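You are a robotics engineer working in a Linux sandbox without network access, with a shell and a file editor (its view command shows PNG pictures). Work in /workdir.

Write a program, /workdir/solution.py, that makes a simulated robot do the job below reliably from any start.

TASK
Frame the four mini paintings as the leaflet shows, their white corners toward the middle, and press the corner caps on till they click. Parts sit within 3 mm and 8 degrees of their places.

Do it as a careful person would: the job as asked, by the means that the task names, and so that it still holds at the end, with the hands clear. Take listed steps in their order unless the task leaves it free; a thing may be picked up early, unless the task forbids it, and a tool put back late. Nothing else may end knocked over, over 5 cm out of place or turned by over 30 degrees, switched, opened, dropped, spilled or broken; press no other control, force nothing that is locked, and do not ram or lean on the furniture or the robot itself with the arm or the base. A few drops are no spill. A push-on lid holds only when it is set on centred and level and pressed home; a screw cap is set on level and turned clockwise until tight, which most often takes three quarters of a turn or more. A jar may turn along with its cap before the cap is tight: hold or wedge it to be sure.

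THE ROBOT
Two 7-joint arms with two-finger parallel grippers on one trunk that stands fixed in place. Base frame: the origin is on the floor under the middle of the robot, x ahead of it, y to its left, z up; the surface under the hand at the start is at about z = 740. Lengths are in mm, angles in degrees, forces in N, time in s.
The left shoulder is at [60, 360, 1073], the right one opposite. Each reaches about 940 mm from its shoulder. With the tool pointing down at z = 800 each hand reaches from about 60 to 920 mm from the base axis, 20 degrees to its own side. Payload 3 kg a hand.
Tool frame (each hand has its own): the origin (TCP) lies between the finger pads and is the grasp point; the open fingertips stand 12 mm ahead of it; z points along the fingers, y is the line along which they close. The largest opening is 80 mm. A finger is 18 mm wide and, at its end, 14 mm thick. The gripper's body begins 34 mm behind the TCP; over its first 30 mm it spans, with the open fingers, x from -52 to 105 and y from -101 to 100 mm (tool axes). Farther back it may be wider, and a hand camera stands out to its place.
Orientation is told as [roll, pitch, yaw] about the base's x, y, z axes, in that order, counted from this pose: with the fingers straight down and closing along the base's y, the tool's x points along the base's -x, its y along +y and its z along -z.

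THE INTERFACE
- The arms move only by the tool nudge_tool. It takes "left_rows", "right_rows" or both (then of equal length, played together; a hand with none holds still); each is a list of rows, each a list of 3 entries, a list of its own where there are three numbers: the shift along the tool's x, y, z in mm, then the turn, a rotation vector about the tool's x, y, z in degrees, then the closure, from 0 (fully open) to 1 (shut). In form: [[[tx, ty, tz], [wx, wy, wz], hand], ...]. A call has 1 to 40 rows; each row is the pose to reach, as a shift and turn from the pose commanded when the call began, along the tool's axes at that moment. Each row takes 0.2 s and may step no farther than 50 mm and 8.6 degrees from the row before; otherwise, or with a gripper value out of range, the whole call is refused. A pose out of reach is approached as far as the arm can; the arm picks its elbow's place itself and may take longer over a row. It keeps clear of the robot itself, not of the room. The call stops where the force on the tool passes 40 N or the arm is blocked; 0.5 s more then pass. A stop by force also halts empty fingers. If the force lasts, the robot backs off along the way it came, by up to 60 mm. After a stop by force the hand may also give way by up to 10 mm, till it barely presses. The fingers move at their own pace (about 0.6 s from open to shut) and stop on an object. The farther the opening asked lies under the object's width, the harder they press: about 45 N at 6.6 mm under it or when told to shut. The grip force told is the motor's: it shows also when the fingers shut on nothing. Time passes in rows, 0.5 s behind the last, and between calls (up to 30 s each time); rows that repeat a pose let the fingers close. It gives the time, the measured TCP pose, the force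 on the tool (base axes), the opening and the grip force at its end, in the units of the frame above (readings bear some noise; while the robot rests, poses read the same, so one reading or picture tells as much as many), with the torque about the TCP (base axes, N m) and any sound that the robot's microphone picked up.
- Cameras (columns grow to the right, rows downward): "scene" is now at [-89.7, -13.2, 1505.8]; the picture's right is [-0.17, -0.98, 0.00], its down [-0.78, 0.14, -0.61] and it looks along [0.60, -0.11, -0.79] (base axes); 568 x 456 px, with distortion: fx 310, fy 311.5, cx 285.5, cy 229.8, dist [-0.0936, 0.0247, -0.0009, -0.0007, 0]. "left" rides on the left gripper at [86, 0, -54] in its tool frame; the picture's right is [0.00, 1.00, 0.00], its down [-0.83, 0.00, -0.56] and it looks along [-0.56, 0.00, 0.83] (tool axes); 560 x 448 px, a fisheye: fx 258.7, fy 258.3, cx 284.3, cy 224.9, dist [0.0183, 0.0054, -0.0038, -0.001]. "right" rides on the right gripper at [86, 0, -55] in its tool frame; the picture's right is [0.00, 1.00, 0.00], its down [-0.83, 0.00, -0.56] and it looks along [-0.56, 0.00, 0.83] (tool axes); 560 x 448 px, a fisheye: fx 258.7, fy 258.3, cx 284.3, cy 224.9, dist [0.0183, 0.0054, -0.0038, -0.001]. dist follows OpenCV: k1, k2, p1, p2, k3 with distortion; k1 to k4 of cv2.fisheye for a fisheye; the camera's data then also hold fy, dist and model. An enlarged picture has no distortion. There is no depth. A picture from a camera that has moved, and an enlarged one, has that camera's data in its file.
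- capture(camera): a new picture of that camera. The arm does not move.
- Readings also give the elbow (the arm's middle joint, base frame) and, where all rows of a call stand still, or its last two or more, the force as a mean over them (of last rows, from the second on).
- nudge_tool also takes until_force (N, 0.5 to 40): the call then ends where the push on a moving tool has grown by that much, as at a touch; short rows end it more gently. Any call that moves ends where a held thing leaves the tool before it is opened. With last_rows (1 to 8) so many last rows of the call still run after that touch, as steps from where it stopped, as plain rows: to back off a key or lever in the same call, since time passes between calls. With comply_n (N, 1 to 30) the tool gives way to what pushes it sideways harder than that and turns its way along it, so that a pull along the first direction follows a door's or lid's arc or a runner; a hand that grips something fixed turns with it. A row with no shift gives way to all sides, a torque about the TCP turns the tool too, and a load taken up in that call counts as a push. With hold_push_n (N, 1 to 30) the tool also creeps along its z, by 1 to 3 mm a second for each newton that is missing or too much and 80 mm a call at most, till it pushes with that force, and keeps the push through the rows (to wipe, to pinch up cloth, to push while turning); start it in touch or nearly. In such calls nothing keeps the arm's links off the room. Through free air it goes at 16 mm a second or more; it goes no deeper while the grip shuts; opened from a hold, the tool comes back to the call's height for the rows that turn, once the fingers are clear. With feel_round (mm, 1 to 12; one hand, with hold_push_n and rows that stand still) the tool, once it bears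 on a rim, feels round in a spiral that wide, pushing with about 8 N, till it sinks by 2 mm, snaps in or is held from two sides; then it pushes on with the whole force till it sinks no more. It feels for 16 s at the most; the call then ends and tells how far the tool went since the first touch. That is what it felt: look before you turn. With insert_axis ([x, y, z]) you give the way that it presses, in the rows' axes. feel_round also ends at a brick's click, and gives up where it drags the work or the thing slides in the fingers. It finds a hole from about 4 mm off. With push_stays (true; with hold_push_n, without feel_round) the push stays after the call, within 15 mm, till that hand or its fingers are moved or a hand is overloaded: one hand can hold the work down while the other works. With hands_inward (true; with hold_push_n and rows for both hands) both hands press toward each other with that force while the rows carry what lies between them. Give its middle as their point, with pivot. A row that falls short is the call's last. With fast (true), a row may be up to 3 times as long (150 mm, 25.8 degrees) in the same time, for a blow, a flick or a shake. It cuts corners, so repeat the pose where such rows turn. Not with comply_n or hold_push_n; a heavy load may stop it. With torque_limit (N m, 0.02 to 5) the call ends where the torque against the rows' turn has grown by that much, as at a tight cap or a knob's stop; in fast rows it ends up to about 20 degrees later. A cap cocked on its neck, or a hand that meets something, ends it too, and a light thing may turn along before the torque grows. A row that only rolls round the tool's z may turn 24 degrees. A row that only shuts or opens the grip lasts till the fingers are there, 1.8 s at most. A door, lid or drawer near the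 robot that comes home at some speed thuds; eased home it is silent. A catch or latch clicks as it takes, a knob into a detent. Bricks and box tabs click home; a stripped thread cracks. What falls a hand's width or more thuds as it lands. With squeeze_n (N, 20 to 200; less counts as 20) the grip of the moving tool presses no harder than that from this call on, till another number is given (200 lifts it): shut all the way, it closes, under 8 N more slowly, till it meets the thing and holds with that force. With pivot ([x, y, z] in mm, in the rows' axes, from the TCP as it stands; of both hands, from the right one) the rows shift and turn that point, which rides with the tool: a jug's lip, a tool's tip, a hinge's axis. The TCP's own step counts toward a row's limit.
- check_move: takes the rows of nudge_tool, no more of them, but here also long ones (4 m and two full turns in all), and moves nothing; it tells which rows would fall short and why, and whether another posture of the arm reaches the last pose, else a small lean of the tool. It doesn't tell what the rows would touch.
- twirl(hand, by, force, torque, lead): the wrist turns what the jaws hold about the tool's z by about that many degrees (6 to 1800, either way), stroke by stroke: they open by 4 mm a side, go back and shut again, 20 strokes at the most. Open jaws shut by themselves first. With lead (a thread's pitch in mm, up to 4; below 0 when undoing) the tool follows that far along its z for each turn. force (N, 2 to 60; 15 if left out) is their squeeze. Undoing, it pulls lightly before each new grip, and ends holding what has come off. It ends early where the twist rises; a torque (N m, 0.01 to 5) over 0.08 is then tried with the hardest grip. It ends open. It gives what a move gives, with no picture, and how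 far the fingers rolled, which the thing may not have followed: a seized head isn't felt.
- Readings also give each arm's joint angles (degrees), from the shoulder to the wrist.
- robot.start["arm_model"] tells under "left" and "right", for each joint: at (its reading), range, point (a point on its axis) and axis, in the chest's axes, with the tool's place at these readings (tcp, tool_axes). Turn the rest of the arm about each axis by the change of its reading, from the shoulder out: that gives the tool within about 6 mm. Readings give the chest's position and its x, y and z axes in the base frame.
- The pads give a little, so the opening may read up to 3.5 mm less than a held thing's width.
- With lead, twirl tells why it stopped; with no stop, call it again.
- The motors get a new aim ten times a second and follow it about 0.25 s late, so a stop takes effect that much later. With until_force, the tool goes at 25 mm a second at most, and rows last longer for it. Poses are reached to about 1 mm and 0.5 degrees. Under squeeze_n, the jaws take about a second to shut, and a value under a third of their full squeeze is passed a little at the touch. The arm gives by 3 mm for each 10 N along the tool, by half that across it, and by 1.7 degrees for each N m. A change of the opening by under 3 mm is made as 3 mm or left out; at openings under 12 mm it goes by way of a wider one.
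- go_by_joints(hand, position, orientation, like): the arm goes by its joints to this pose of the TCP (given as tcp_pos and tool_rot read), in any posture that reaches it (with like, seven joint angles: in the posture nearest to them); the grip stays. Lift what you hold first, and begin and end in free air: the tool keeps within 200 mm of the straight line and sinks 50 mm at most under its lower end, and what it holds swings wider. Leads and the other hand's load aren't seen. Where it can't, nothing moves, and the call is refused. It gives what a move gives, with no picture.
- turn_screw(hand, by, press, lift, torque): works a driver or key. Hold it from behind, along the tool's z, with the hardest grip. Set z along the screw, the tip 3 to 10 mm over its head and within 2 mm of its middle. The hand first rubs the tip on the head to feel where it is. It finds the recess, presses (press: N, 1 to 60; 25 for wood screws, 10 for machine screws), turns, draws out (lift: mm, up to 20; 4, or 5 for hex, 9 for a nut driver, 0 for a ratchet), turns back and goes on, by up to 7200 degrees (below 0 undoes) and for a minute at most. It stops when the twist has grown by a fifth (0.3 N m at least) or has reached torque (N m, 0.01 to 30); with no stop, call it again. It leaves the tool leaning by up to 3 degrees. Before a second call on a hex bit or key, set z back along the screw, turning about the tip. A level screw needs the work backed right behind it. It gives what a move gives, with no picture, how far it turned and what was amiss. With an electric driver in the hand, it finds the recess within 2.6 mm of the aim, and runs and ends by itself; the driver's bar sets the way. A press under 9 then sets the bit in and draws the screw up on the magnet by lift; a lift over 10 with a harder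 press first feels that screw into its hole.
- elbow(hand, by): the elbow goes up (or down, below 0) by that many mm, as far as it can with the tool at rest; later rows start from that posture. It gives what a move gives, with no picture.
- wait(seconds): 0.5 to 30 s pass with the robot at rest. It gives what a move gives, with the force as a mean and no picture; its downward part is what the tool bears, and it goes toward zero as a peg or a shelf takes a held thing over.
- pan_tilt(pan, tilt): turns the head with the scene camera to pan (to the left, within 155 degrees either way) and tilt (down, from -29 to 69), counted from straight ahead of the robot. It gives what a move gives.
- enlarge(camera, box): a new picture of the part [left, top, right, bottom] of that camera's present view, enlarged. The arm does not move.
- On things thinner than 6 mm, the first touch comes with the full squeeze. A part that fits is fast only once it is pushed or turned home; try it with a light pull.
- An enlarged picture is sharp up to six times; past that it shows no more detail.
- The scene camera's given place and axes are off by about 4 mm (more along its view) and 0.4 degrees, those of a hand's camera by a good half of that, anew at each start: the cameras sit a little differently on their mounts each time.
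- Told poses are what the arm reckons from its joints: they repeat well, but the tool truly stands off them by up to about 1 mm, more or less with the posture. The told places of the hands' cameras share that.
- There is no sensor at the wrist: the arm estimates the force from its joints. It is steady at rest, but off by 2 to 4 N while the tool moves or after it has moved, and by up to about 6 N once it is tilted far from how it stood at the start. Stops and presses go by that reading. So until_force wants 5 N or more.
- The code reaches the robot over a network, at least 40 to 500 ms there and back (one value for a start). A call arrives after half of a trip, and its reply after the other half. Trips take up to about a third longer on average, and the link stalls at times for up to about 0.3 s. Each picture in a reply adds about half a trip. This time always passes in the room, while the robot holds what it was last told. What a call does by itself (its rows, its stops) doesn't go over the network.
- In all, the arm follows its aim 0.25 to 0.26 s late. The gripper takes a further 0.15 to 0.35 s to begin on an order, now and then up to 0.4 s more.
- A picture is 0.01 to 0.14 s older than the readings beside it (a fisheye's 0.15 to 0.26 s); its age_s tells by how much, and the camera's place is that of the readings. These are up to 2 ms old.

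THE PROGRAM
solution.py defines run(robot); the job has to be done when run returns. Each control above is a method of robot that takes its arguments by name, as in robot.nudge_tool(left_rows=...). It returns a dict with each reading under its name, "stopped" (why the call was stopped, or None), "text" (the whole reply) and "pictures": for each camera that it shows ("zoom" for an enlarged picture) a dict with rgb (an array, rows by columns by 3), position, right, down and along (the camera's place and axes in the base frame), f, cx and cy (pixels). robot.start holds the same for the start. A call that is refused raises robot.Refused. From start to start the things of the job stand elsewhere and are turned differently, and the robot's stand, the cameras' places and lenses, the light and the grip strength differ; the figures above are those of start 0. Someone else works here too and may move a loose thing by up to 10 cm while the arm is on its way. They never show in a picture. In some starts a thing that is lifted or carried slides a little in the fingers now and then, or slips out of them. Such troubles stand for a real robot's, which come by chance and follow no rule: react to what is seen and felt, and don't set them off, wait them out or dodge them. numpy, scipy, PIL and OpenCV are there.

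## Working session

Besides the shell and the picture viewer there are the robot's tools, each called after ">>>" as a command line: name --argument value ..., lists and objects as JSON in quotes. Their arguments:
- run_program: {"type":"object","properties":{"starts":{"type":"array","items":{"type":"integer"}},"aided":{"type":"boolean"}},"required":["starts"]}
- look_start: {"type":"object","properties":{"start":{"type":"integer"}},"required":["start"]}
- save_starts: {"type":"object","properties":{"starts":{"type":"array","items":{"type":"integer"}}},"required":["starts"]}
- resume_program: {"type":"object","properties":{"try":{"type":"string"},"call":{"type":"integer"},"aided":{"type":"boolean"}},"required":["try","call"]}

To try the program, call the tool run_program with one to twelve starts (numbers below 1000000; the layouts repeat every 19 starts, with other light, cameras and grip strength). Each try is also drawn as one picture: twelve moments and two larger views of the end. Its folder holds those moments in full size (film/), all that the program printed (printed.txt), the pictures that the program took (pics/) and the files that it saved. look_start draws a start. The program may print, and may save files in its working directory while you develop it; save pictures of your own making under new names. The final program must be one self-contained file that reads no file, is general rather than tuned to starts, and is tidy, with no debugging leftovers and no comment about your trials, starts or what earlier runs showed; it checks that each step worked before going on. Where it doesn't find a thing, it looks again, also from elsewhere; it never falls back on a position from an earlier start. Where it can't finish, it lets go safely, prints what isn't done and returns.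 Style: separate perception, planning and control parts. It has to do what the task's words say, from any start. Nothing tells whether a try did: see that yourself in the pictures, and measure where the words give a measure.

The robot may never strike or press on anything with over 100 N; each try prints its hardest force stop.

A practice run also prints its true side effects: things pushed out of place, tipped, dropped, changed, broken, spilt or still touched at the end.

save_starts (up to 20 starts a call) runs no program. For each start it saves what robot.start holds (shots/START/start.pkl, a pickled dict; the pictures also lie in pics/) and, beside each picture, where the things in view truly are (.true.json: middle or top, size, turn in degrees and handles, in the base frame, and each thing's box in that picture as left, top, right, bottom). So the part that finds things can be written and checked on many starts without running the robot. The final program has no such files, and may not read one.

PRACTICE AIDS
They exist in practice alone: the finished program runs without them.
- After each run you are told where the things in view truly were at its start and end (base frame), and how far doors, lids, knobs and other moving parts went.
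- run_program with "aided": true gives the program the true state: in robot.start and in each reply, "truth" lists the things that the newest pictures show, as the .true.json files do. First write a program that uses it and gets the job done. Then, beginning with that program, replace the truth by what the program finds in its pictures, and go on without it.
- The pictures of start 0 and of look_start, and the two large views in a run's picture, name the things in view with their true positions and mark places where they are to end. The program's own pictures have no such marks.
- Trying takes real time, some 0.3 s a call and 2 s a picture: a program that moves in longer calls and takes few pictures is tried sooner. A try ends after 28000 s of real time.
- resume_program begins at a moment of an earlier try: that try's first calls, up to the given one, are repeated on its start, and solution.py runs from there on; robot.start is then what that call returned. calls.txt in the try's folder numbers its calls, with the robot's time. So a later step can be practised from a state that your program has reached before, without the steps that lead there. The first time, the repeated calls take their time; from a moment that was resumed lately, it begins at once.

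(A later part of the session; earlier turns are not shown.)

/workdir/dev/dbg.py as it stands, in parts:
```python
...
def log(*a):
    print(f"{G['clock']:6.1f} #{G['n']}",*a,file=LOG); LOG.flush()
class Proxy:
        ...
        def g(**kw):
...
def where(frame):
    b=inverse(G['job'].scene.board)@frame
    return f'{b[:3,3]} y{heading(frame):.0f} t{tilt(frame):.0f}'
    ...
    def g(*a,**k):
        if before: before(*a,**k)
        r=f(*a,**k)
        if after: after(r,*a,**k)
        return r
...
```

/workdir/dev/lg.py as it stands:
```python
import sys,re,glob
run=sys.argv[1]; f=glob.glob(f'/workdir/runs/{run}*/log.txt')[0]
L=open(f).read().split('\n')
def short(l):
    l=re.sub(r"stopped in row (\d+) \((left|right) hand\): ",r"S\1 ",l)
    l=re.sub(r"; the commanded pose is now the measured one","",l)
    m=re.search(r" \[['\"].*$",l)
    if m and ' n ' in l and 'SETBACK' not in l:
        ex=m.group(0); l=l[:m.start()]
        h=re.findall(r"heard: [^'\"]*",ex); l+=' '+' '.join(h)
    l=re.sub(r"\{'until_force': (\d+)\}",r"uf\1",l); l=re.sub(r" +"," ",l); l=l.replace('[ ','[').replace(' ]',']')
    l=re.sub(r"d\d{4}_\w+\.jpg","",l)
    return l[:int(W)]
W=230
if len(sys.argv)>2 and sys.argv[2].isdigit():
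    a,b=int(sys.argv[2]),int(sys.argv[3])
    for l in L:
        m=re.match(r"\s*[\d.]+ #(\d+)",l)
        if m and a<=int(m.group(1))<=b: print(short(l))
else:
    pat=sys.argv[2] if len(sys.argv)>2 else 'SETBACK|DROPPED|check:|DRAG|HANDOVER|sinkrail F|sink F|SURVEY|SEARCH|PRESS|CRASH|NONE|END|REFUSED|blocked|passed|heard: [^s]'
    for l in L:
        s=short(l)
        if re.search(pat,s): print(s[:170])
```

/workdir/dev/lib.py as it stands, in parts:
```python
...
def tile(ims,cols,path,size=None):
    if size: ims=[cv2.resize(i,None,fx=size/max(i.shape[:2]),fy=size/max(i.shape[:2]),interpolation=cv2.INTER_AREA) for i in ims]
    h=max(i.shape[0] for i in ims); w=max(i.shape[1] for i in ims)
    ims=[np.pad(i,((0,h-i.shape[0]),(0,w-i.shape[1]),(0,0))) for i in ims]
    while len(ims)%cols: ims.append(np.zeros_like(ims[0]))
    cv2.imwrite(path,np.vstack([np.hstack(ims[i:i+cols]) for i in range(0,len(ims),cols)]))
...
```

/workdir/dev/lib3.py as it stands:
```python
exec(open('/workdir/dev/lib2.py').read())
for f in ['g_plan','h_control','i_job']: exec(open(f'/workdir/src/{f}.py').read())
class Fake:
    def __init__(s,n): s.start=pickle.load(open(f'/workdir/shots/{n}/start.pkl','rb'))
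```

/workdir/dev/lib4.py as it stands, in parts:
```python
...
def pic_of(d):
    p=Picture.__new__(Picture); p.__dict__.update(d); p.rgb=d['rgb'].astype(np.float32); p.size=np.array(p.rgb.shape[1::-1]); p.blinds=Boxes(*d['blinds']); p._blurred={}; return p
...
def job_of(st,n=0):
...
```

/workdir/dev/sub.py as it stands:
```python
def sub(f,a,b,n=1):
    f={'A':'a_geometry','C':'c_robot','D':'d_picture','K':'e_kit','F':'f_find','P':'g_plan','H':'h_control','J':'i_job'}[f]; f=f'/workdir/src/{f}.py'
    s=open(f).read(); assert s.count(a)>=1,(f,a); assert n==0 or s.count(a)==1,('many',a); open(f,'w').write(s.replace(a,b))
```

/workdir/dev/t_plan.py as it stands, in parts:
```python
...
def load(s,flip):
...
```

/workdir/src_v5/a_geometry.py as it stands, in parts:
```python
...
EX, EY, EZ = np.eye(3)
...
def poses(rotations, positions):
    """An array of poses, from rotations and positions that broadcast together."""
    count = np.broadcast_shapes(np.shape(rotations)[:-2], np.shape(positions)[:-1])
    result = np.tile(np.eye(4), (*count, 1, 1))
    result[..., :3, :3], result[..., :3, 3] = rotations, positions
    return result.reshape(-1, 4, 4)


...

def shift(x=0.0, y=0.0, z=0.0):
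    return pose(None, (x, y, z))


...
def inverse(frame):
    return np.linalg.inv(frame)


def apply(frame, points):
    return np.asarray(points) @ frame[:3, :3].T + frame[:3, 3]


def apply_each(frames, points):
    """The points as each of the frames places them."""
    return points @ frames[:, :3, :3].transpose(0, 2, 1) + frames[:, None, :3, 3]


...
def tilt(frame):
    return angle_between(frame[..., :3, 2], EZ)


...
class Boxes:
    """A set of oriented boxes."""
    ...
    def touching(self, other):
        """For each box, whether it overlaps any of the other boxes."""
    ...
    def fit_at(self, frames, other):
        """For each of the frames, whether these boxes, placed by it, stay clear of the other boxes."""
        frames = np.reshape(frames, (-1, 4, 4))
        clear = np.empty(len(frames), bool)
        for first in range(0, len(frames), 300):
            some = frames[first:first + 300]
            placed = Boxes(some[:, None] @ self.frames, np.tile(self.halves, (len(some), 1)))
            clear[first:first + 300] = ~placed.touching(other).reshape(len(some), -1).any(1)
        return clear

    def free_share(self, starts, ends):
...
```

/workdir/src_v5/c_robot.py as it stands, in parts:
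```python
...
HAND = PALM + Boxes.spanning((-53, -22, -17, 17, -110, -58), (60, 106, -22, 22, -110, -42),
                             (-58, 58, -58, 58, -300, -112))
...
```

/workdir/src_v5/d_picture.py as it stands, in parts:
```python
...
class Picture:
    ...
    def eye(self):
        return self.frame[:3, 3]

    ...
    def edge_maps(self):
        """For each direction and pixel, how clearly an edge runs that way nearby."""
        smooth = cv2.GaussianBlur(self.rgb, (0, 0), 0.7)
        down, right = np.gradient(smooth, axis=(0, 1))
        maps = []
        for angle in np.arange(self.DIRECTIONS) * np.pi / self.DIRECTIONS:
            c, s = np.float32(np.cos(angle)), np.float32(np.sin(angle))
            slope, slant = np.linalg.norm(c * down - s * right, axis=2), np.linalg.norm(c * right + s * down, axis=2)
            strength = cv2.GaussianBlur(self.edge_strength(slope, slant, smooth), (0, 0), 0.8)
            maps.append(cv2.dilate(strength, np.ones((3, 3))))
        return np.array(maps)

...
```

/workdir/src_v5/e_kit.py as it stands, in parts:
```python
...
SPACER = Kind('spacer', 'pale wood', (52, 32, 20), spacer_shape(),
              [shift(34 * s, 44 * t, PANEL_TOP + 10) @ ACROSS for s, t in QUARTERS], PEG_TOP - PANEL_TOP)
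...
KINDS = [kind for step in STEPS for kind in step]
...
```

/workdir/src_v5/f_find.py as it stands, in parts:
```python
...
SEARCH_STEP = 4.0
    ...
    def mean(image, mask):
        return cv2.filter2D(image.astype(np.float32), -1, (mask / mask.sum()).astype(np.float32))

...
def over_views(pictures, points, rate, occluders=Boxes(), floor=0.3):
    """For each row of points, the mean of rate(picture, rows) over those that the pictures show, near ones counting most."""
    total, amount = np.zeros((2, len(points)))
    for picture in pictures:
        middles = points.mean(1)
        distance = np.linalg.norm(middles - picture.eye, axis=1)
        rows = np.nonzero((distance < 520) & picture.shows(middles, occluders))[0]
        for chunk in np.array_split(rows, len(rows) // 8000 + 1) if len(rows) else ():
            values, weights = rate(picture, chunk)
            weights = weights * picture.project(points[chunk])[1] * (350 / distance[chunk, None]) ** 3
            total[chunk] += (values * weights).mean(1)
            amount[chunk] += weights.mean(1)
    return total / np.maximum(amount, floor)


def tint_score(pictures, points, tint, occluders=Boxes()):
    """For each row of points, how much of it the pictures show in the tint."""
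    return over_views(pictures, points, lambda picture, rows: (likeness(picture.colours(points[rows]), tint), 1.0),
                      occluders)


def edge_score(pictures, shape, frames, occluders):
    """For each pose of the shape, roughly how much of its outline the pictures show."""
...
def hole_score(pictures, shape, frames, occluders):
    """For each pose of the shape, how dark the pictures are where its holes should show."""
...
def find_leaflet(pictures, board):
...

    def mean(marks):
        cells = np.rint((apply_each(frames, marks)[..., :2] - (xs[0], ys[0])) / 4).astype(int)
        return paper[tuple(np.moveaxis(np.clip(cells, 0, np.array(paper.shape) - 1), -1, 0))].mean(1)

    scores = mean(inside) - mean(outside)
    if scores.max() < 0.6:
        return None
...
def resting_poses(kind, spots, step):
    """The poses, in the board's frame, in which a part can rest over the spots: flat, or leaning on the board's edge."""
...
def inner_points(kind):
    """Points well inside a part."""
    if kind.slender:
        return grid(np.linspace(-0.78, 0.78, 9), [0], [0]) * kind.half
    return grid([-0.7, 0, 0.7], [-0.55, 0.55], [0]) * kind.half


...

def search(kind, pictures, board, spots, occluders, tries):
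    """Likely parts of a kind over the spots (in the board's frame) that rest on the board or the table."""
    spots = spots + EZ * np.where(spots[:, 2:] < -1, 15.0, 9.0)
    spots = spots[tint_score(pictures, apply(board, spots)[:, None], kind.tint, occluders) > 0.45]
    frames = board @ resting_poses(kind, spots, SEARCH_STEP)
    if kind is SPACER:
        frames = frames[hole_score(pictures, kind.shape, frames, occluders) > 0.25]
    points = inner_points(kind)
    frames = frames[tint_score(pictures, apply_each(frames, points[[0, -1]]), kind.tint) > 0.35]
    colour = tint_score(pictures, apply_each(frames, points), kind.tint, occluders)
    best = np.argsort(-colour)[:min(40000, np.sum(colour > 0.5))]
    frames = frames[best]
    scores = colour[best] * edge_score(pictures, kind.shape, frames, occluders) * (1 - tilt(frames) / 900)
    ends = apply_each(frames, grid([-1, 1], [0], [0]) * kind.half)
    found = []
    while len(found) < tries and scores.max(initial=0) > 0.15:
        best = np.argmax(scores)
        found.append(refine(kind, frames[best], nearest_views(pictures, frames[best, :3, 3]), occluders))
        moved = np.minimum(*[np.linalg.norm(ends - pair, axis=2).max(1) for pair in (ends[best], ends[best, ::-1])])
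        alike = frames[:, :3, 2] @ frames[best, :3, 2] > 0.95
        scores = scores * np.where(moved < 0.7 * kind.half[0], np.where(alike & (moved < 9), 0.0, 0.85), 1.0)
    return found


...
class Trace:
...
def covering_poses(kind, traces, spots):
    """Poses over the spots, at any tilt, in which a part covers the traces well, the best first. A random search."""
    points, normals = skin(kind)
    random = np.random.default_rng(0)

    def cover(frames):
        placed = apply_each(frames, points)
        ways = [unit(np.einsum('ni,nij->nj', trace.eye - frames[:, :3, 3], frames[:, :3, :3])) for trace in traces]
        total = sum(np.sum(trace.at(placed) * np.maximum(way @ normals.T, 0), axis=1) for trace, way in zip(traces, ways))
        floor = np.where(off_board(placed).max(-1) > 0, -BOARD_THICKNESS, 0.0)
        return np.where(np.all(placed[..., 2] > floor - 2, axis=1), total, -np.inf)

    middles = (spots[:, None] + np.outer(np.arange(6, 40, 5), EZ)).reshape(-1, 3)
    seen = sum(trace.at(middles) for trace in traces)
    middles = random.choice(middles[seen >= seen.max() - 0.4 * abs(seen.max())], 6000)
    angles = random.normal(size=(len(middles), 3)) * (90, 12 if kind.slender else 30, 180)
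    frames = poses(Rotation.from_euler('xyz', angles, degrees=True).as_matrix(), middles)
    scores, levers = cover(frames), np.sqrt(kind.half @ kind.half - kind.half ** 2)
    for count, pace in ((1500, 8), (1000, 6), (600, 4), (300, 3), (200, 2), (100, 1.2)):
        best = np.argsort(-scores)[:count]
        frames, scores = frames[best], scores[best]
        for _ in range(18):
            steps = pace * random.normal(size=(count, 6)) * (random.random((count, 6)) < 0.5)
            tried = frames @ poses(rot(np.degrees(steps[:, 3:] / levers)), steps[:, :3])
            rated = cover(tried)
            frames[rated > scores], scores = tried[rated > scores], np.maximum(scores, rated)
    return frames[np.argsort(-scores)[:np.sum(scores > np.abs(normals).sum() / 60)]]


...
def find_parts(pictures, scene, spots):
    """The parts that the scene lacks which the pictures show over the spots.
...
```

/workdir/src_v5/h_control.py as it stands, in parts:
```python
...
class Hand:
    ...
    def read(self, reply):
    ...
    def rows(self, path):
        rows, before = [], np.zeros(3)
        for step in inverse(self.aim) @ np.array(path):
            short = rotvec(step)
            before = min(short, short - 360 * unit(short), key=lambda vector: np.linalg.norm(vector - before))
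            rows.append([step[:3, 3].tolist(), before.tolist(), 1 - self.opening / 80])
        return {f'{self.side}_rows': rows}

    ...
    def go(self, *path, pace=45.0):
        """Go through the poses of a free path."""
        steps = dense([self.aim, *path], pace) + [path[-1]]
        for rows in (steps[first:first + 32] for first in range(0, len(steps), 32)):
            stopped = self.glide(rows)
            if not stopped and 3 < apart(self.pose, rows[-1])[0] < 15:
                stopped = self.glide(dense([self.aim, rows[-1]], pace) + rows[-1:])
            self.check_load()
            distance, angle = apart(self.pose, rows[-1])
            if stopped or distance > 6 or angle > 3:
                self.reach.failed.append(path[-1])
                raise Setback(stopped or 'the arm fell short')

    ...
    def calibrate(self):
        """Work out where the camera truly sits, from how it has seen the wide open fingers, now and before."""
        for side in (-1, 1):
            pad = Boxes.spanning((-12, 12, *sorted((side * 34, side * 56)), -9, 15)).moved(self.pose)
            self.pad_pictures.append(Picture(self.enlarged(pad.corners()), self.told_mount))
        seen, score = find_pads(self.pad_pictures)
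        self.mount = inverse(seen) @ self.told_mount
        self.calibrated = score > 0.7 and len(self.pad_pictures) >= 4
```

```bash
cd /workdir && (OMP_NUM_THREADS=1 python3 /tmp/mem.py 023_start122 36 old > /tmp/o1.txt 2>&1 &) ; sleep 3; python3 - <<'E'
exec(open('dev/sub.py').read())
sub('A','''def shift(x=0.0''','''def pieces(rows, size):
    """The rows in pieces of that size; at least one piece."""
    return [rows[first:first + size] for first in range(0, max(len(rows), 1), size)]


def piecewise(function, rows, size):
    """A function of many rows, worked out piece by piece to spare memory."""
    return np.concatenate([function(piece) for piece in pieces(rows, size)])


def shift(x=0.0''')
sub('A','''        frames = np.reshape(frames, (-1, 4, 4))
        clear = np.empty(len(frames), bool)
        for first in range(0, len(frames), 300):
            some = frames[first:first + 300]
            placed = Boxes(some[:, None] @ self.frames, np.tile(self.halves, (len(some), 1)))
            clear[first:first + 300] = ~placed.touching(other).reshape(len(some), -1).any(1)
        return clear
''','''        def clear(some):
            placed = Boxes(some[:, None] @ self.frames, np.tile(self.halves, (len(some), 1)))
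            return ~placed.touching(other).reshape(len(some), len(self)).any(1)

        return piecewise(clear, np.reshape(frames, (-1, 4, 4)), 300)
''')
sub('H','''        for rows in (steps[first:first + 32] for first in range(0, len(steps), 32)):''','''        for rows in pieces(steps, 32):''')
sub('F','''        for chunk in np.array_split(rows, len(rows) // 8000 + 1) if len(rows) else ():''','''        for chunk in pieces(rows, 60000 // points.shape[1]) if len(rows) else ():''')
sub('F','''    def mean(marks):
        cells = np.rint((apply_each(frames, marks)[..., :2] - (xs[0], ys[0])) / 4).astype(int)
        return paper[tuple(np.moveaxis(np.clip(cells, 0, np.array(paper.shape) - 1), -1, 0))].mean(1)

    scores = mean(inside) - mean(outside)
''','''    def mean(some, marks):
        cells = np.rint((apply_each(some, marks)[..., :2] - (xs[0], ys[0])) / 4).astype(int)
        return paper[tuple(np.moveaxis(np.clip(cells, 0, np.array(paper.shape) - 1), -1, 0))].mean(1)

    scores = piecewise(lambda some: mean(some, inside) - mean(some, outside), frames, 4000)
''')
sub('F','''def search(kind, pictures, board, spots, occluders, tries):
    """Likely parts of a kind over the spots (in the board's frame) that rest on the board or the table."""
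    spots = spots + EZ * np.where(spots[:, 2:] < -1, 15.0, 9.0)
    spots = spots[tint_score(pictures, apply(board, spots)[:, None], kind.tint, occluders) > 0.45]
    frames = board @ resting_poses(kind, spots, SEARCH_STEP)
    if kind is SPACER:
        frames = frames[hole_score(pictures, kind.shape, frames, occluders) > 0.25]
    points = inner_points(kind)
    frames = frames[tint_score(pictures, apply_each(frames, points[[0, -1]]), kind.tint) > 0.35]
    colour = tint_score(pictures, apply_each(frames, points), kind.tint, occluders)
    best = np.argsort(-colour)[:min(40000, np.sum(colour > 0.5))]
    frames = frames[best]
    scores = colour[best] * edge_score(pictures, kind.shape, frames, occluders) * (1 - tilt(frames) / 900)
''','''def tinted_poses(kind, pictures, board, spots, occluders):
    """The resting poses over the spots in which a part's tint shows best, and how well it shows in each."""
    spots = spots + EZ * np.where(spots[:, 2:] < -1, 15.0, 9.0)
    spots = spots[tint_score(pictures, apply(board, spots)[:, None], kind.tint, occluders) > 0.45]
    points, kept, colour = inner_points(kind), np.empty((0, 4, 4)), np.empty(0)
    for some in pieces(spots, 120 if kind.slender else 500):
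        frames = board @ resting_poses(kind, some, SEARCH_STEP)
        if kind is SPACER:
            frames = frames[hole_score(pictures, kind.shape, frames, occluders) > 0.25]
        frames = frames[tint_score(pictures, apply_each(frames, points[[0, -1]]), kind.tint) > 0.35]
        colour = np.append(colour, tint_score(pictures, apply_each(frames, points), kind.tint, occluders))
        best = np.argsort(-colour)[:min(40000, np.sum(colour > 0.5))]
        kept, colour = np.concatenate([kept, frames])[best], colour[best]
    return kept, colour


def search(kind, pictures, board, spots, occluders, tries):
    """Likely parts of a kind over the spots (in the board's frame) that rest on the board or the table."""
    frames, colour = tinted_poses(kind, pictures, board, spots, occluders)
    edges = piecewise(lambda some: edge_score(pictures, kind.shape, some, occluders), frames, 4000)
    scores = colour * edges * (1 - tilt(frames) / 900)
''')
sub('F','''    frames = poses(Rotation.from_euler('xyz', angles, degrees=True).as_matrix(), middles)
    scores, levers = cover(frames), np''','''    frames = poses(Rotation.from_euler('xyz', angles, degrees=True).as_matrix(), middles)
    scores, levers = piecewise(cover, frames, 1500), np''')
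sub('D','''            maps.append(cv2.dilate(strength, np.ones((3, 3))))''','''            maps.append(cv2.dilate(strength, np.ones((3, 3))).astype(np.float16))''')
sub('H','''        self.calibrated = score > 0.7 and len(self.pad_pictures) >= 4
''','''        self.calibrated = score > 0.7 and len(self.pad_pictures) >= 4
        if self.calibrated:
            self.pad_pictures.clear()
''')
E
OMP_NUM_THREADS=1 python3 /tmp/mem.py 023_start115 36 new; cat /tmp/o1.txt; python3 -c "
import pickle,numpy as np
a,b=[pickle.load(open(f'/tmp/found_023_start115_{k}.pkl','rb')) for k in ('old','new')]
for x,y in zip(a,b): print(x[0],y[0],round(np.abs(x[1]-y[1]).max(),2),round(x[2],3),round(y[2],3))"
```

```text
base 82
loaded 112
16 62.3 s
  over_views (44, 74)
  tint_score (24, 24)
  find_leaflet (42, 42)
  resting_poses (9, 72)
  edge_score (50, 74)
  refine (11, 75)
  search (51, 74)
  hole_score (14, 78)
  search_caps (17, 79)
  covering_poses (21, 85)
  search_fallen (23, 85)
  find_parts (62, 85)
held 61 maxrss 213 rss 213
base 82
loaded 112
16 64.3 s
  over_views (156, 423)
  tint_score (86, 253)
  find_leaflet (193, 193)
  resting_poses (201, 293)
  edge_score (142, 240)
  refine (11, 106)
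  search (331, 423)
  hole_score (231, 423)
  search_caps (16, 109)
  covering_poses (61, 155)
  search_fallen (63, 155)
  find_parts (400, 423)
held 92 maxrss 597 rss 317
pink painting pink painting 0.0 0.717 0.717
gold painting gold painting 0.0 0.67 0.67
blue painting blue painting 0.0 0.662 0.662
teal painting teal painting 0.0 0.585 0.585
short rail short rail 0.0 0.594 0.594
short rail short rail 0.0 0.588 0.588
spacer spacer 0.0 0.74 0.74
spacer spacer 0.0 0.739 0.739
spacer spacer 0.0 0.725 0.725
spacer spacer 0.0 0.725 0.725
cap cap 0.0 0.7 0.7
cap cap 0.0 0.7 0.7
cap cap 0.0 0.694 0.694
cap cap 0.0 0.635 0.635
long rail long rail 0.0 0.473 0.473
long rail long rail 0.0 0.436 0.436
```

```bash
cd /workdir && cat > /tmp/t7.py <<'E'
exec(open('/workdir/dev/lib4.py').read())
import resource,time
print(HAND.fit_at(np.empty((0,4,4)),HAND).shape, HAND.fit_at(np.empty((0,4,4)),HAND).dtype, HAND.fit_at(np.eye(4),Boxes()), HAND.fit_at(np.eye(4),HAND))
first=True
for f in sorted(glob.glob('/workdir/runs/023_start1[12][156]/p*_find.pkl')+glob.glob('/workdir/runs/023_start122/p*_find.pkl')):
    if 'p0036' in f: continue
    pics,st,spots=pickle.load(open(f,'rb')); pics=[pic_of(p) for p in pics]; job=job_of(st); t=time.time()
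    if first:
        for k in KINDS[:-1]: print(len(search(k,pics,job.scene.board,spots[:0],Boxes(),3)),end=' ')
        first=False
    r=find_parts(pics,job.scene,spots)
    print(f[-26:],[(p.kind.name,round(float(p.score),2),apply(inverse(job.scene.board),p.frame[:3,3]).round()) for p in r],round(time.time()-t,1),resource.getrusage(0).ru_maxrss//1024)
E
OMP_NUM_THREADS=1 python3 /tmp/t7.py; for s in 115 116 120 121 122; do echo == $s snaps $(grep -c "heard: snap" runs/023_start$s/log.txt); python3 dev/lg.py 023_start$s 'SETBACK|SPREAD|check:|DRAG|HANDOVER|sinkrail F|sink F|SURVEY|PRESS|CRASH|NONE|END|REFUSED|blocked|passed|heard: [^s]' | cut -c1-130;  grep found runs/023_start$s/log.txt | tail -n +17 | cut -c1-80; done
```

```text
(0,) bool [ True] [False]
0 0 0 0 0 0 0 23_start115/p0438_find.pkl [('cap', 0.7, array([-115., -183.,    7.]))] 0.0 97
23_start116/p0094_find.pkl [('spacer', 0.76, array([ 127., -267.,   10.]))] 0.6 132
23_start116/p0101_find.pkl [('spacer', 0.74, array([ 126., -267.,   10.]))] 0.6 132
23_start116/p0267_find.pkl [] 1.2 132
23_start116/p0270_find.pkl [] 1.9 140
23_start116/p0273_find.pkl [('long rail', 0.25, array([-84.,   1.,  21.]))] 2.4 145
23_start116/p0276_find.pkl [('long rail', 0.27, array([-84.,   1.,  22.]))] 3.0 155
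23_start116/p0462_find.pkl [('cap', 0.7, array([ -30., -249.,    7.]))] 0.0 155
23_start121/p0046_find.pkl [('spacer', 0.94, array([ -17., -321.,   10.]))] 0.6 155
23_start121/p0476_find.pkl [('cap', 0.7, array([-123., -174.,    7.]))] 0.0 155
23_start122/p0067_find.pkl [('spacer', 0.78, array([ -62., -190.,   10.]))] 0.3 155
23_start122/p0372_find.pkl [('short rail', 0.44, array([ -32., -401.,   -9.]))] 1.3 155
23_start122/p0375_find.pkl [('short rail', 0.45, array([ -32., -401.,   -9.]))] 2.4 155
23_start122/p0378_find.pkl [('short rail', 0.65, array([ -32., -401.,   -9.]))] 1.7 155
23_start122/p0456_find.pkl [('cap', 0.7, array([-149.,   84.,    7.]))] 0.0 155
== 115 snaps 4
 0.0 #0 SURVEY (300,)
 435.3 #330 HANDOVER
 533.8 #390 PRESS HOME
 584.3 #421 PRESS HOME
 608.9 #438 SETBACK the part is not where it was ['advance', 'fetch', 'inspect']
 645.9 #465 PRESS HOME
 707.9 #498 END cpu 123
 608.9 #438   found cap 0.70 [-115.5 -183.     6.7] y-0 t0 
== 116 snaps 4
 0.0 #0 SURVEY (300,)
 117.0 #94 SETBACK the part is not where it was ['advance', 'fetch', 'inspect']
 124.0 #101 SETBACK the part is not where it was ['advance', 'fetch', 'inspect']
 374.9 #264 SETBACK the part has slipped ['sink_rail', 'sink', 'lower', 'check_load']
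 664.3 #459 SETBACK the part has slipped ['set_down', 'travel', 'follow_route', 'go', 'check_load']
 741.9 #509 END cpu 138
 117.0 #94   found spacer 0.76 [ 126.6 -266.6   10. ] y39 t0 
 124.0 #101   found spacer 0.74 [ 126.2 -266.6   10.2] y39 t0 
 391.2 #273   found long rail 0.25 [-84.   1.  21.] y90 t0 
 397.1 #276   found long rail 0.27 [-84.    0.8  22. ] y91 t0 
 667.7 #462   found cap 0.70 [ -29.9 -249.     6.8] y-0 t0 
== 120 snaps 4
 0.0 #0 SURVEY (300,)
 694.9 #468 PRESS HOME
 711.8 #477 END cpu 116
== 121 snaps 4
 0.0 #0 SURVEY (300,)
 76.8 #46 SETBACK the part is not where it was ['advance', 'fetch', 'inspect']
 486.9 #347 HANDOVER
 686.3 #474 SETBACK the part has slipped ['set_down', 'travel', 'follow_route', 'go', 'check_load']
 771.0 #522 END cpu 123
  76.8 #46   found spacer 0.94 [ -16.8 -321.4    9.9] y14 t0 
 688.1 #476   found cap 0.70 [-123.1 -174.1    6.7] y0 t0 
== 122 snaps 4
 0.0 #0 SURVEY (300,)
 108.3 #67 SETBACK the part is not where it was ['advance', 'fetch', 'inspect']
 490.4 #360 DRAG
 524.4 #378 SETBACK the part is not where it was ['advance', 'fetch', 'inspect']
 545.6 #390 HANDOVER
 639.8 #456 SETBACK the part is not where it was ['advance', 'fetch', 'inspect']
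 784.0 #551 END cpu 145
 108.3 #67   found spacer 0.78 [ -61.9 -190.2   10.3] y86 t0 
 512.4 #372   found short rail 0.24 [ -51.1 -401.2   -9. ] y-1 t90 
 516.6 #375   found short rail 0.23 [ -51.2 -401.1   -9. ] y-1 t90 
 524.4 #378   found short rail 0.65 [ -31.7 -401.1   -8.6] y-1 t90 
 639.8 #456   found cap 0.70 [-149.2   83.7    6.7] y-0 t0 
```

```bash
cd /workdir && python3 dev/lg.py 023_start116 85 108 | cut -c1-170; echo; python3 dev/lg.py 023_start116 246 290 | cut -c1-190
```

```text
 110.8 #86 r n 12 to [577.2 -246.9 845.8] err [-0.9 -0.5 0.2] 0.5 F [1.7, 0.5, -1.3] gap 44.3 q [0 19 12 131 -8 30 -21] 
 110.8 #87 anchor [-0.7 -0.4 -0.6]
 110.8 #88 examine 0.80 [126.3 -266.6 10.6] y39 t0 moved [0.4 0.7 0.2]  
 110.8 #88 first r c0.5 p-0 r0 w32/44 g[-0. 0. 8.] fit [34. -44. 19.] y90 t0
 112.9 #90 r n 2 to [576.6 -246.6 803.4] err [-1.1 0.3 0.1] 0.4 F [1.8, -0.9, -1.3] gap 44.3 q [2 25 10 131 -11 25 -19] 
 112.9 #91 examine 0.22 [126.2 -266.6 10.8] y39 t0 moved [-0.1 -0. 0.2]  
 115.7 #92 r n 5 to [575.5 -246.3 803.5] err [0.5 -0.4 0.1] 0.3 F [2.6, -0.6, -1.1] gap 44.3 q [2 25 10 131 -10 25 -19] 
 117.0 #93 r n 3 to [575.7 -246.5 830.9] err [-0.1 -0. 0.4] 0.1 F [1.2, -1.1, -2.8] gap 44.3 q [1 21 11 132 -9 28 -20] 
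 117.0 #93 SEARCH NEAR
 117.0 #94 anchor [-0.1 -0.1 0.1]
 117.0 #94 found spacer 0.76 [126.6 -266.6 10.] y39 t0 
 117.0 #94 SETBACK the part is not where it was ['advance', 'fetch', 'inspect']
 119.7 #95 r n 5 to [575.6 -246.5 831.3] err [0. 0. -0.4] 0.1 F [0.6, -0.7, -3.0] gap 44.3 q [1 21 11 132 -9 28 -20] 
 119.7 #95 FETCH spacer [126.6 -266.6 10.] y39 t0
 119.7 #95 first r c1.8 p-0 r0 w32/52 g[-17. 0. 8.] fit [34. -44. 19.] y90 t0
 121.6 #97 r n 2 to [563.7 -257.3 844.9] err [-0. -0.3 -0.4] 0.4 F [1.1, 1.4, -3.0] gap 52.5 q [-1 17 12 135 -7 28 -22] 
 121.6 #98 anchor [0.3 -0.2 -0.3]
 121.6 #99 examine 0.55 [126.3 -266.2 10.6] y39 t0 moved [-0.2 0.4 0.6]  
 124.0 #100 r n 5 to [563.7 -257.6 844.5] err [0.1 0.1 0.] 0.2 F [1.2, 1.4, -2.9] gap 52.5 q [-1 18 12 135 -7 28 -22] 
 124.0 #100 SEARCH NEAR
 124.0 #101 anchor [-0.1 -0.1 0.]
 124.0 #101 found spacer 0.74 [126.2 -266.6 10.2] y39 t0 
 124.0 #101 SETBACK the part is not where it was ['advance', 'fetch', 'inspect']
 126.8 #102 r n 5 to [563.8 -257.5 844.5] err [0. 0. 0.] 0.1 F [1.0, 1.3, -2.8] gap 52.5 q [-1 18 12 135 -7 28 -22] 
 126.8 #102 FETCH spacer [126.2 -266.6 10.2] y39 t0
 126.8 #102 first r c2.5 p10 r0 w52/72 g[0. -10. 8.] fit [34. -44. 19.] y90 t0
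 132.3 #104 r n 18 to [583. -254.7 844.9] err [0.2 0.2 0.1] 0.4 F [1.5, 1.3, -1.8] gap 72.5 q [8 21 2 126 13 38 50] 
 132.3 #105 anchor [-0.7 -0. 0.2]
 132.3 #106 examine 0.85 [126.8 -267. 10.3] y39 t0 moved [0.5 -0.3 0.2]  
 132.3 #106 first r c1.6 p10 r0 w52/72 g[0. -10. 8.] fit [34. -44. 19.] y90 t0
 134.4 #108 r n 2 to [582.6 -255.2 803.3] err [0.3 -0.2 0.5] 0.3 F [-0.4, 2.4, -1.1] gap 72.5 q [8 26 2 126 14 33 49] 

 352.0 #247 r n 2 to [418.3 289.8 808.1] err [0.2 0.4 -0.2] 0.3 F [-0.3, 0.5, -0.5] gap 30.4 q [60 54 2 75 -2 51 62] 
 352.0 #248 examine 0.85 [-14.4 270.3 12.8] y-0 t0 moved [-0. 0.1 -0.2]  
 352.0 #248 first r c1.9 p-0 r0 w18/30 g[-17.1 0. 10.] fit [-84. 0. 21.] y90 t0
 353.7 #249 r n 2 to [418.3 289.9 803.8] err [0. 0.5 0.5] 0.3 F [1.7, 1.0, -1.8] gap 30.4 q [60 54 2 75 -2 50 62] 
 354.8 #250 r n 2 to [418.3 289.9 803.8] err [0. 0.5 0.5] 0.2 F [1.8, 1.0, -1.8] gap 30.4 q [60 54 2 75 -2 50 62] 
 356.0 #251 r n 2 to [418.3 289.9 803.8] err [-0.3 0.4 -0.5] 0.2 F [1.5, 1.9, -1.1] gap 30.4 q [60 54 2 75 -2 50 62] 
 358.8 #252 r n 10 to [418.3 289.9 779.8] err [0. -0.1 0.] 0.2 F [1.1, 1.1, -0.8] gap 30.4 q [60 57 2 74 -2 49 63] uf8 
 360.1 #253 r n 1 to [418.3 289.9 779.8] err [0. -0. 0.2] 0.3 F [0.8, 1.3, 0.0] gap 17.4 q [60 57 2 74 -2 49 63] {'squeeze_n': 45} 
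 361.8 #254 r n 5 to [418.3 289.9 810.] err [0.8 -0.6 0.5] 0.2 F [1.5, -1.4, -3.5] gap 17.4 q [60 54 2 75 -2 51 63] 
 361.8 #254 next r c1.3 p-0 r0 w18/18 g[-17.1 0. 10.] fit [-84. 0. 21.] y90 t0
 366.2 #256 r n 17 to [391.6 2.5 834.1] err [-0.8 -0.2 0.4] 0.3 F [0.4, 1.1, -1.5] gap 17.4 q [27 17 19 139 -13 26 -33] 
 366.2 #258 grip 0.81 slid [0.1 -0.1 0.] [-0.1 0.4 -0.2] 
 366.2 #259 post 0.77 [-1.1 -0.1 0.] 
 366.2 #259 sight board [1.1 0.8 0.1] target [0.1 0.7 0.2] sup 0.52 
 369.2 #260 r n 3 to [365.5 3.2 834.2] err [0.1 -0.1 0.4] 0.2 F [1.2, 1.1, -3.0] gap 17.4 q [28 15 20 142 -12 24 -31] 
 370.4 #261 r n 2 to [365.5 3.2 823.2] err [-0.7 -0.3 0.1] 0.2 F [0.7, 1.1, -1.8] gap 17.4 q [28 17 19 142 -14 22 -30] 
 371.5 #262 r n 2 to [365.5 3.2 823.2] err [0.2 -0.1 -0.3] 0.2 F [1.3, 1.1, -1.9] gap 17.4 q [28 17 19 142 -14 22 -30] 
 372.6 #263 r n 2 to [365.5 3.2 823.2] err [0.4 -0.1 0.6] 0.4 F [0.2, 2.2, -3.2] gap 17.4 q [28 17 19 142 -14 23 -31] 
 374.9 #264 r n 9 to [365.5 3.2 802.7] err [0.5 0.4 2.1] 0.4 F [0.9, 1.2, -0.2] gap 0.0 q [30 20 18 141 -16 20 -29] uf7 S9 the held thing left the tool 
 374.9 #264 SETBACK the part has slipped ['sink_rail', 'sink', 'lower', 'check_load']
 376.6 #265 r n 5 to [366. 3.6 804.8] err [-0.1 0. -0.1] 0.0 F [0.9, 1.3, -0.1] gap 0.0 q [30 20 18 141 -16 20 -29] 
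 377.9 #266 r n 3 to [366. 3.6 831.3] err [-0.4 0.3 0.4] 0.0 F [1.0, 1.5, -2.7] gap 0.0 q [28 16 20 142 -13 24 -31] 
 377.9 #266 SEARCH NEAR
 377.9 #267 anchor [-0.5 -0. -0.4]
 382.8 #269 r n 6 to [368.7 6.2 931.9] err [0. 0. -0.3] 0.1 F [0.2, 0.3, -0.8] gap 79.6 q [31 6 22 133 -16 54 -36] 
 382.8 #270 anchor [1. -0.3 0.3]
 391.2 #272 r n 20 to [334.3 20.5 889.8] err [0.4 0.1 -0.2] 0.1 F [-0.1, 1.5, -1.4] gap 79.6 q [34 5 19 143 -3 32 56] 
 391.2 #273 anchor [-1. -0.6 -0.1]
 391.2 #273 found long rail 0.25 [-84. 1. 21.] y90 t0 
 397.1 #275 r n 9 to [414.8 71.4 894.2] err [-0.3 0.3 -0.2] 0.2 F [0.2, 1.6, -1.2] gap 79.6 q [31 18 17 124 15 40 75] 
 397.1 #276 anchor [-0.6 0.3 0.]
 397.1 #276 found long rail 0.27 [-84. 0.8 22.] y91 t0 
 397.1 #276 FETCH long rail [-84. 0.8 22.] y91 t0
 397.1 #276 first r c3.8 p-0 r0 w18/22 g[-17.1 0. 10.] fit [-84. 0. 21.] y90 t0
 402.9 #278 r n 5 to [377. 10.8 848.8] err [0.1 -0. 0.3] 0.2 F [0.3, 1.7, -1.1] gap 79.6 q [28 15 18 138 21 30 68] 
 402.9 #279 anchor [0.3 0.1 0.2]
 402.9 #280 examine 0.84 [-84.3 0.2 22.] y90 t0 moved [-0.2 -0.6 -0.]  
 402.9 #282 seated 0.82 [-0.3 0.1 0.8] [0.3 -0.3 0.5]  
 402.9 #282 PLACED long rail [-84. 0. 21.] y-90 t0
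 402.9 #282 FETCH long rail [114.2 326.2 11.9] y174 t0
 402.9 #282 first l c2.4 p-0 r0 w18/38 g[17.1 0. 10.] fit [84. 0. 21.] y90 t0
 409.3 #284 r n 19 to [599.9 -490.2 1077.2] err [-2.6 -0.8 0.7] 0.3 F [1.7, 1.1, -1.3] gap 79.6 q [-4 1 -9 117 0 63 17] 
 413.7 #286 l n 12 to [547.2 347.6 849.] err [-0.4 -0.1 0.7] 0.4 F [-2.3, 0.5, -1.1] gap 38.4 q [4 13 -2 140 1 27 -4] 
 413.7 #287 anchor [-0. -0.8 0.]
 413.7 #288 examine 0.87 [114.5 326.4 12.2] y175 t0 moved [0.3 0.2 0.3]  
 413.7 #288 first l c1.2 p-0 r0 w18/38 g[17.1 0. 10.] fit [84. 0. 21.] y90 t0
 415.9 #290 l n 2 to [547.2 347.1 807.3] err [0.2 -0.4 -0.4] 0.3 F [-0.5, 0.2, -1.4] gap 38.4 q [4 20 -2 139 2 21 -5] 
```

```bash
cd /workdir && for s in 022_start100 022_start105 022_start111 022_start113 023_start115 023_start116 023_start120 023_start121 023_start122; do python3 - $s <<'E'
import sys,re
L=open(f'/workdir/runs/{sys.argv[1]}/log.txt').read().split('\n')
cur=None
for i,l in enumerate(L):
    if ' next ' in l and 'w14' in l or ' next ' in l and 'w15' in l: cur=re.search(r'(p-?\d+) .*g(\[.*?\])',l).groups()
    if "'until_force': 20" in l:
        prev=[x for x in L[max(0,i-6):i] if ' sink ' in x]; g=[x for x in L[max(0,i-14):i] if ' grip ' in x]
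        print(sys.argv[1][-3:],cur,prev[-1].split('sink')[1] if prev else '',g[-1].split('grip')[1][:32] if g else '','|',re.search(r'err \[.*?\]',l).group(0),'TOUCH' in l,'SNAP' if 'snap' in l else ('pre' if any('snap' in x for x in L[i-4:i]) else ('second' if 'snap' in L[i+1] else 'NO')))
E
done
```

```text
100 ('p-0', '[-0.1  0.   7.4]')  True [0.7 0.  0.3]  0.40 slid [-0.4  0.  -0.3] [0.  | err [-0.4 -0.1 12.1] True SNAP
100 ('p0', '[0.2 0.  9.4]')  True [0.2 0.  0.5]  0.71 slid [ 0.1  0.  -1.1] [ 0. | err [ 1.  -0.1 11.1] True SNAP
100 ('p0', '[-0.1  0.   7.9]')  True [ 0.4 -0.3  1.1]  0.47 slid [ 0.1  0.  -0.4] [-0. | err [ 0.1  0.2 11.3] True SNAP
100 ('p0', '[-2.7  0.   7.7]')  True [-0.3 -0.   3.3]  0.68 slid [-0.1  0.   0.3] [-0. | err [ 1.7 -0.4 10.4] True NO
105 ('p0', '[-0.  0.  8.]')  True [-0.9 -0.1  1. ]  0.50 slid [ 0.3 -0.  -0.1] [ 0. | err [ 0.  -0.1 14. ] True pre
105 ('p5', '[1.1 0.  8.3]')  True [ 0.2 -0.1 -0.2]  0.53 slid [-0.3 -0.   0.2] [-0. | err [ 0.7  0.1 11.3] True pre
105 ('p5', '[4.5 0.  7. ]')  True [-1.2  0.3  1.3]  0.78 slid [-0.9 -0.   0.5] [0.  | err [ 0.8 -0.2 12.1] True pre
105 ('p0', '[-0.3  0.   8. ]')  True [ 0.1 -0.1  2.5]  0.72 slid [-0.2 -0.  -0.5] [-0. | err [-0.3  0.5 11. ] True SNAP
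111 ('p5', '[0.7 0.  7.3]')  True [-0.9 -0.1  0.4]  0.78 slid [-0.4 -0.   0.5] [-0. | err [ 0.2  0.  13. ] True pre
111 ('p-0', '[-0.7  0.   7.5]')  True [0.1 0.  1.2]  0.49 slid [-0.3 -0.   0.1] [-0. | err [ 0.4  0.1 10.8] True SNAP
111 ('p0', '[-2.6  0.   8.1]')  True [-0.  -0.1  1.3]  0.59 slid [-0.2 -0.  -0.3] [ 0. | err [ 0.6  0.  10.4] True SNAP
111 ('p-0', '[-0.1  0.   7.5]')  True [0.  0.1 1.9]  0.74 slid [ 0.2 -0.1 -0.3] [-0. | err [ 0.3 -0.1 10.9] True SNAP
113 ('p0', '[0.1 0.  9. ]')  True [0.5 0.1 0.3]  0.50 slid [ 0.1  0.  -0.9] [ 0. | err [ 0.2 -0.4 10.9] True SNAP
113 ('p0', '[-0.3  0.   9.9]')  True [0.4 0.  5.2]  0.43 slid [-1.1 -0.  -0.8] [ 0. | err [1.7 0.3 5.4] False NO
113 ('p0', '[-0.2  0.   9. ]')  True [0.5 0.1 1.3]  0.67 slid [ 0.1  0.  -0.6] [ 0. | err [-0.5 -0.1 11.1] True SNAP
113 ('p-0', '[0.1 0.  7.8]')  True [ 0.4 -0.3  0.9]  0.54 slid [ 0.3  0.  -0.8] [-0. | err [-0.2 -0.3 12.1] True SNAP
115 ('p-0', '[0.1 0.  8. ]')  True [-0.1 -1.3  1.1]  0.67 slid [-0.2 -0.1 -0.5] [ 0. | err [ 0.1  0.7 12.2] True NO
115 ('p0', '[-0.3  0.   8.1]')  True [-0.   2.9 -0.4]  0.60 slid [-0.3 -0.  -0.5] [ 0. | err [ 0.1  0.2 13.8] True NO
115 ('p5', '[0.7 0.  7.9]')  True [ 0.2 -0.5  3. ]  0.59 slid [-0.4 -0.   0.2] [-0. | err [ 0.1  0.8 11.9] True NO
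115 ('p-0', '[-0.   0.   7.5]')  True [-0.6  1.7 -0.4]  0.60 slid [ 0.3 -0.  -0.7] [ 0. | err [ 0.2 -0.1 13.9] True pre
116 ('p-0', '[0.7 0.  7.6]')  True [0.4 0.3 0.8]  0.51 slid [ 0.3 -0.  -0.5] [0.1 | err [ 0.2 -0.4 11.8] True SNAP
116 ('p-0', '[-3.   0.   7.8]')  True [ 0.1  0.3 -0.5]  0.48 slid [ 0.3 -0.  -0.8] [ 0. | err [ 0.4 -0.1 12.8] True pre
116 ('p10', '[1.9 0.  8.9]')  True [-0.2 -0.   1.9]  0.73 slid [-0.7 -0.1  0.2] [ 0. | err [-0.1 -0.8 11.6] True SNAP
116 ('p-0', '[0.  0.  7.3]')  True [0.  0.1 2.1]  0.61 slid [ 0.9 -0.  -0.3] [ 0. | err [ 0.1  0.  11.5] True SNAP
120 ('p0', '[-0.3  0.   7.2]')  True [0.5 0.3 1.7]  0.60 slid [-0.2 -0.   0.1] [-0. | err [ 0.1 -0.1 10.5] True SNAP
120 ('p-0', '[0.6 0.  7.9]')  True [0.7 0.1 0.6]  0.55 slid [-1.1 -0.  -0.5] [-0. | err [ 0.4  0.1 11.2] True SNAP
120 ('p0', '[-0.4  0.   7.6]')  True [-0.7 -1.9  2.8]  0.67 slid [-0.5 -0.1  0.6] [-0. | err [-0.2  0.3 12.7] True SNAP
120 ('p0', '[-3.7  0.   7.6]')  True [-1.   0.2  2.3]  0.70 slid [ 0.6 -0.  -0.2] [-0. | err [ 0.8 -0.3 12.3] True NO
121 ('p-5', '[-0.8  0.   8.9]')  True [ 0.3 -0.2  0.9]  0.52 slid [-0.  -0.   0.2] [ 0. | err [ 0.4  0.2 12.6] True SNAP
121 ('p5', '[-3.3  0.   7.8]')  True [0.4 1.1 1.9]  0.80 slid [ 0.2 -0.  -0.3] [0.  | err [-0.5 -0.4 13.1] True pre
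121 ('p-0', '[0.3 0.  7.7]')  True [ 0.5 -0.2  1.4]  0.68 slid [-0.4 -0.  -0.3] [ 0. | err [-0.1  0.1 12.2] True pre
121 ('p5', '[0.6 0.  7.9]')  True [-0.5  5.3  0.2]  0.74 slid [ 0.1 -0.  -0.4] [ 0. | err [ 0.2  0.2 13.8] True pre
122 ('p-0', '[-0.3  0.   7.3]')  True [ 0.2 -0.3  2.6]  0.71 slid [-0.4 -0.1  0.3] [-0. | err [-0.1  0.8 10.2] True SNAP
122 ('p0', '[0.6 0.  7.8]')  True [ 0.  -0.   0.1]  0.45 slid [-0.7 -0.  -0.2] [-0. | err [ 0.5  0.3 11.8] True pre
122 ('p-0', '[-0.2  0.   8.1]')  True [ 0.  -0.6  1.9]  0.62 slid [-0.1 -0.  -0.8] [-0. | err [ 0.3  0.4 11.6] True SNAP
122 ('p-0', '[-0.3  0.   7.4]')  True [-0.5  0.2  2.6]  0.63 slid [-0.9 -0.1 -0.3] [0.1 | err [ 0.2 -0.3 11.3] True SNAP
```

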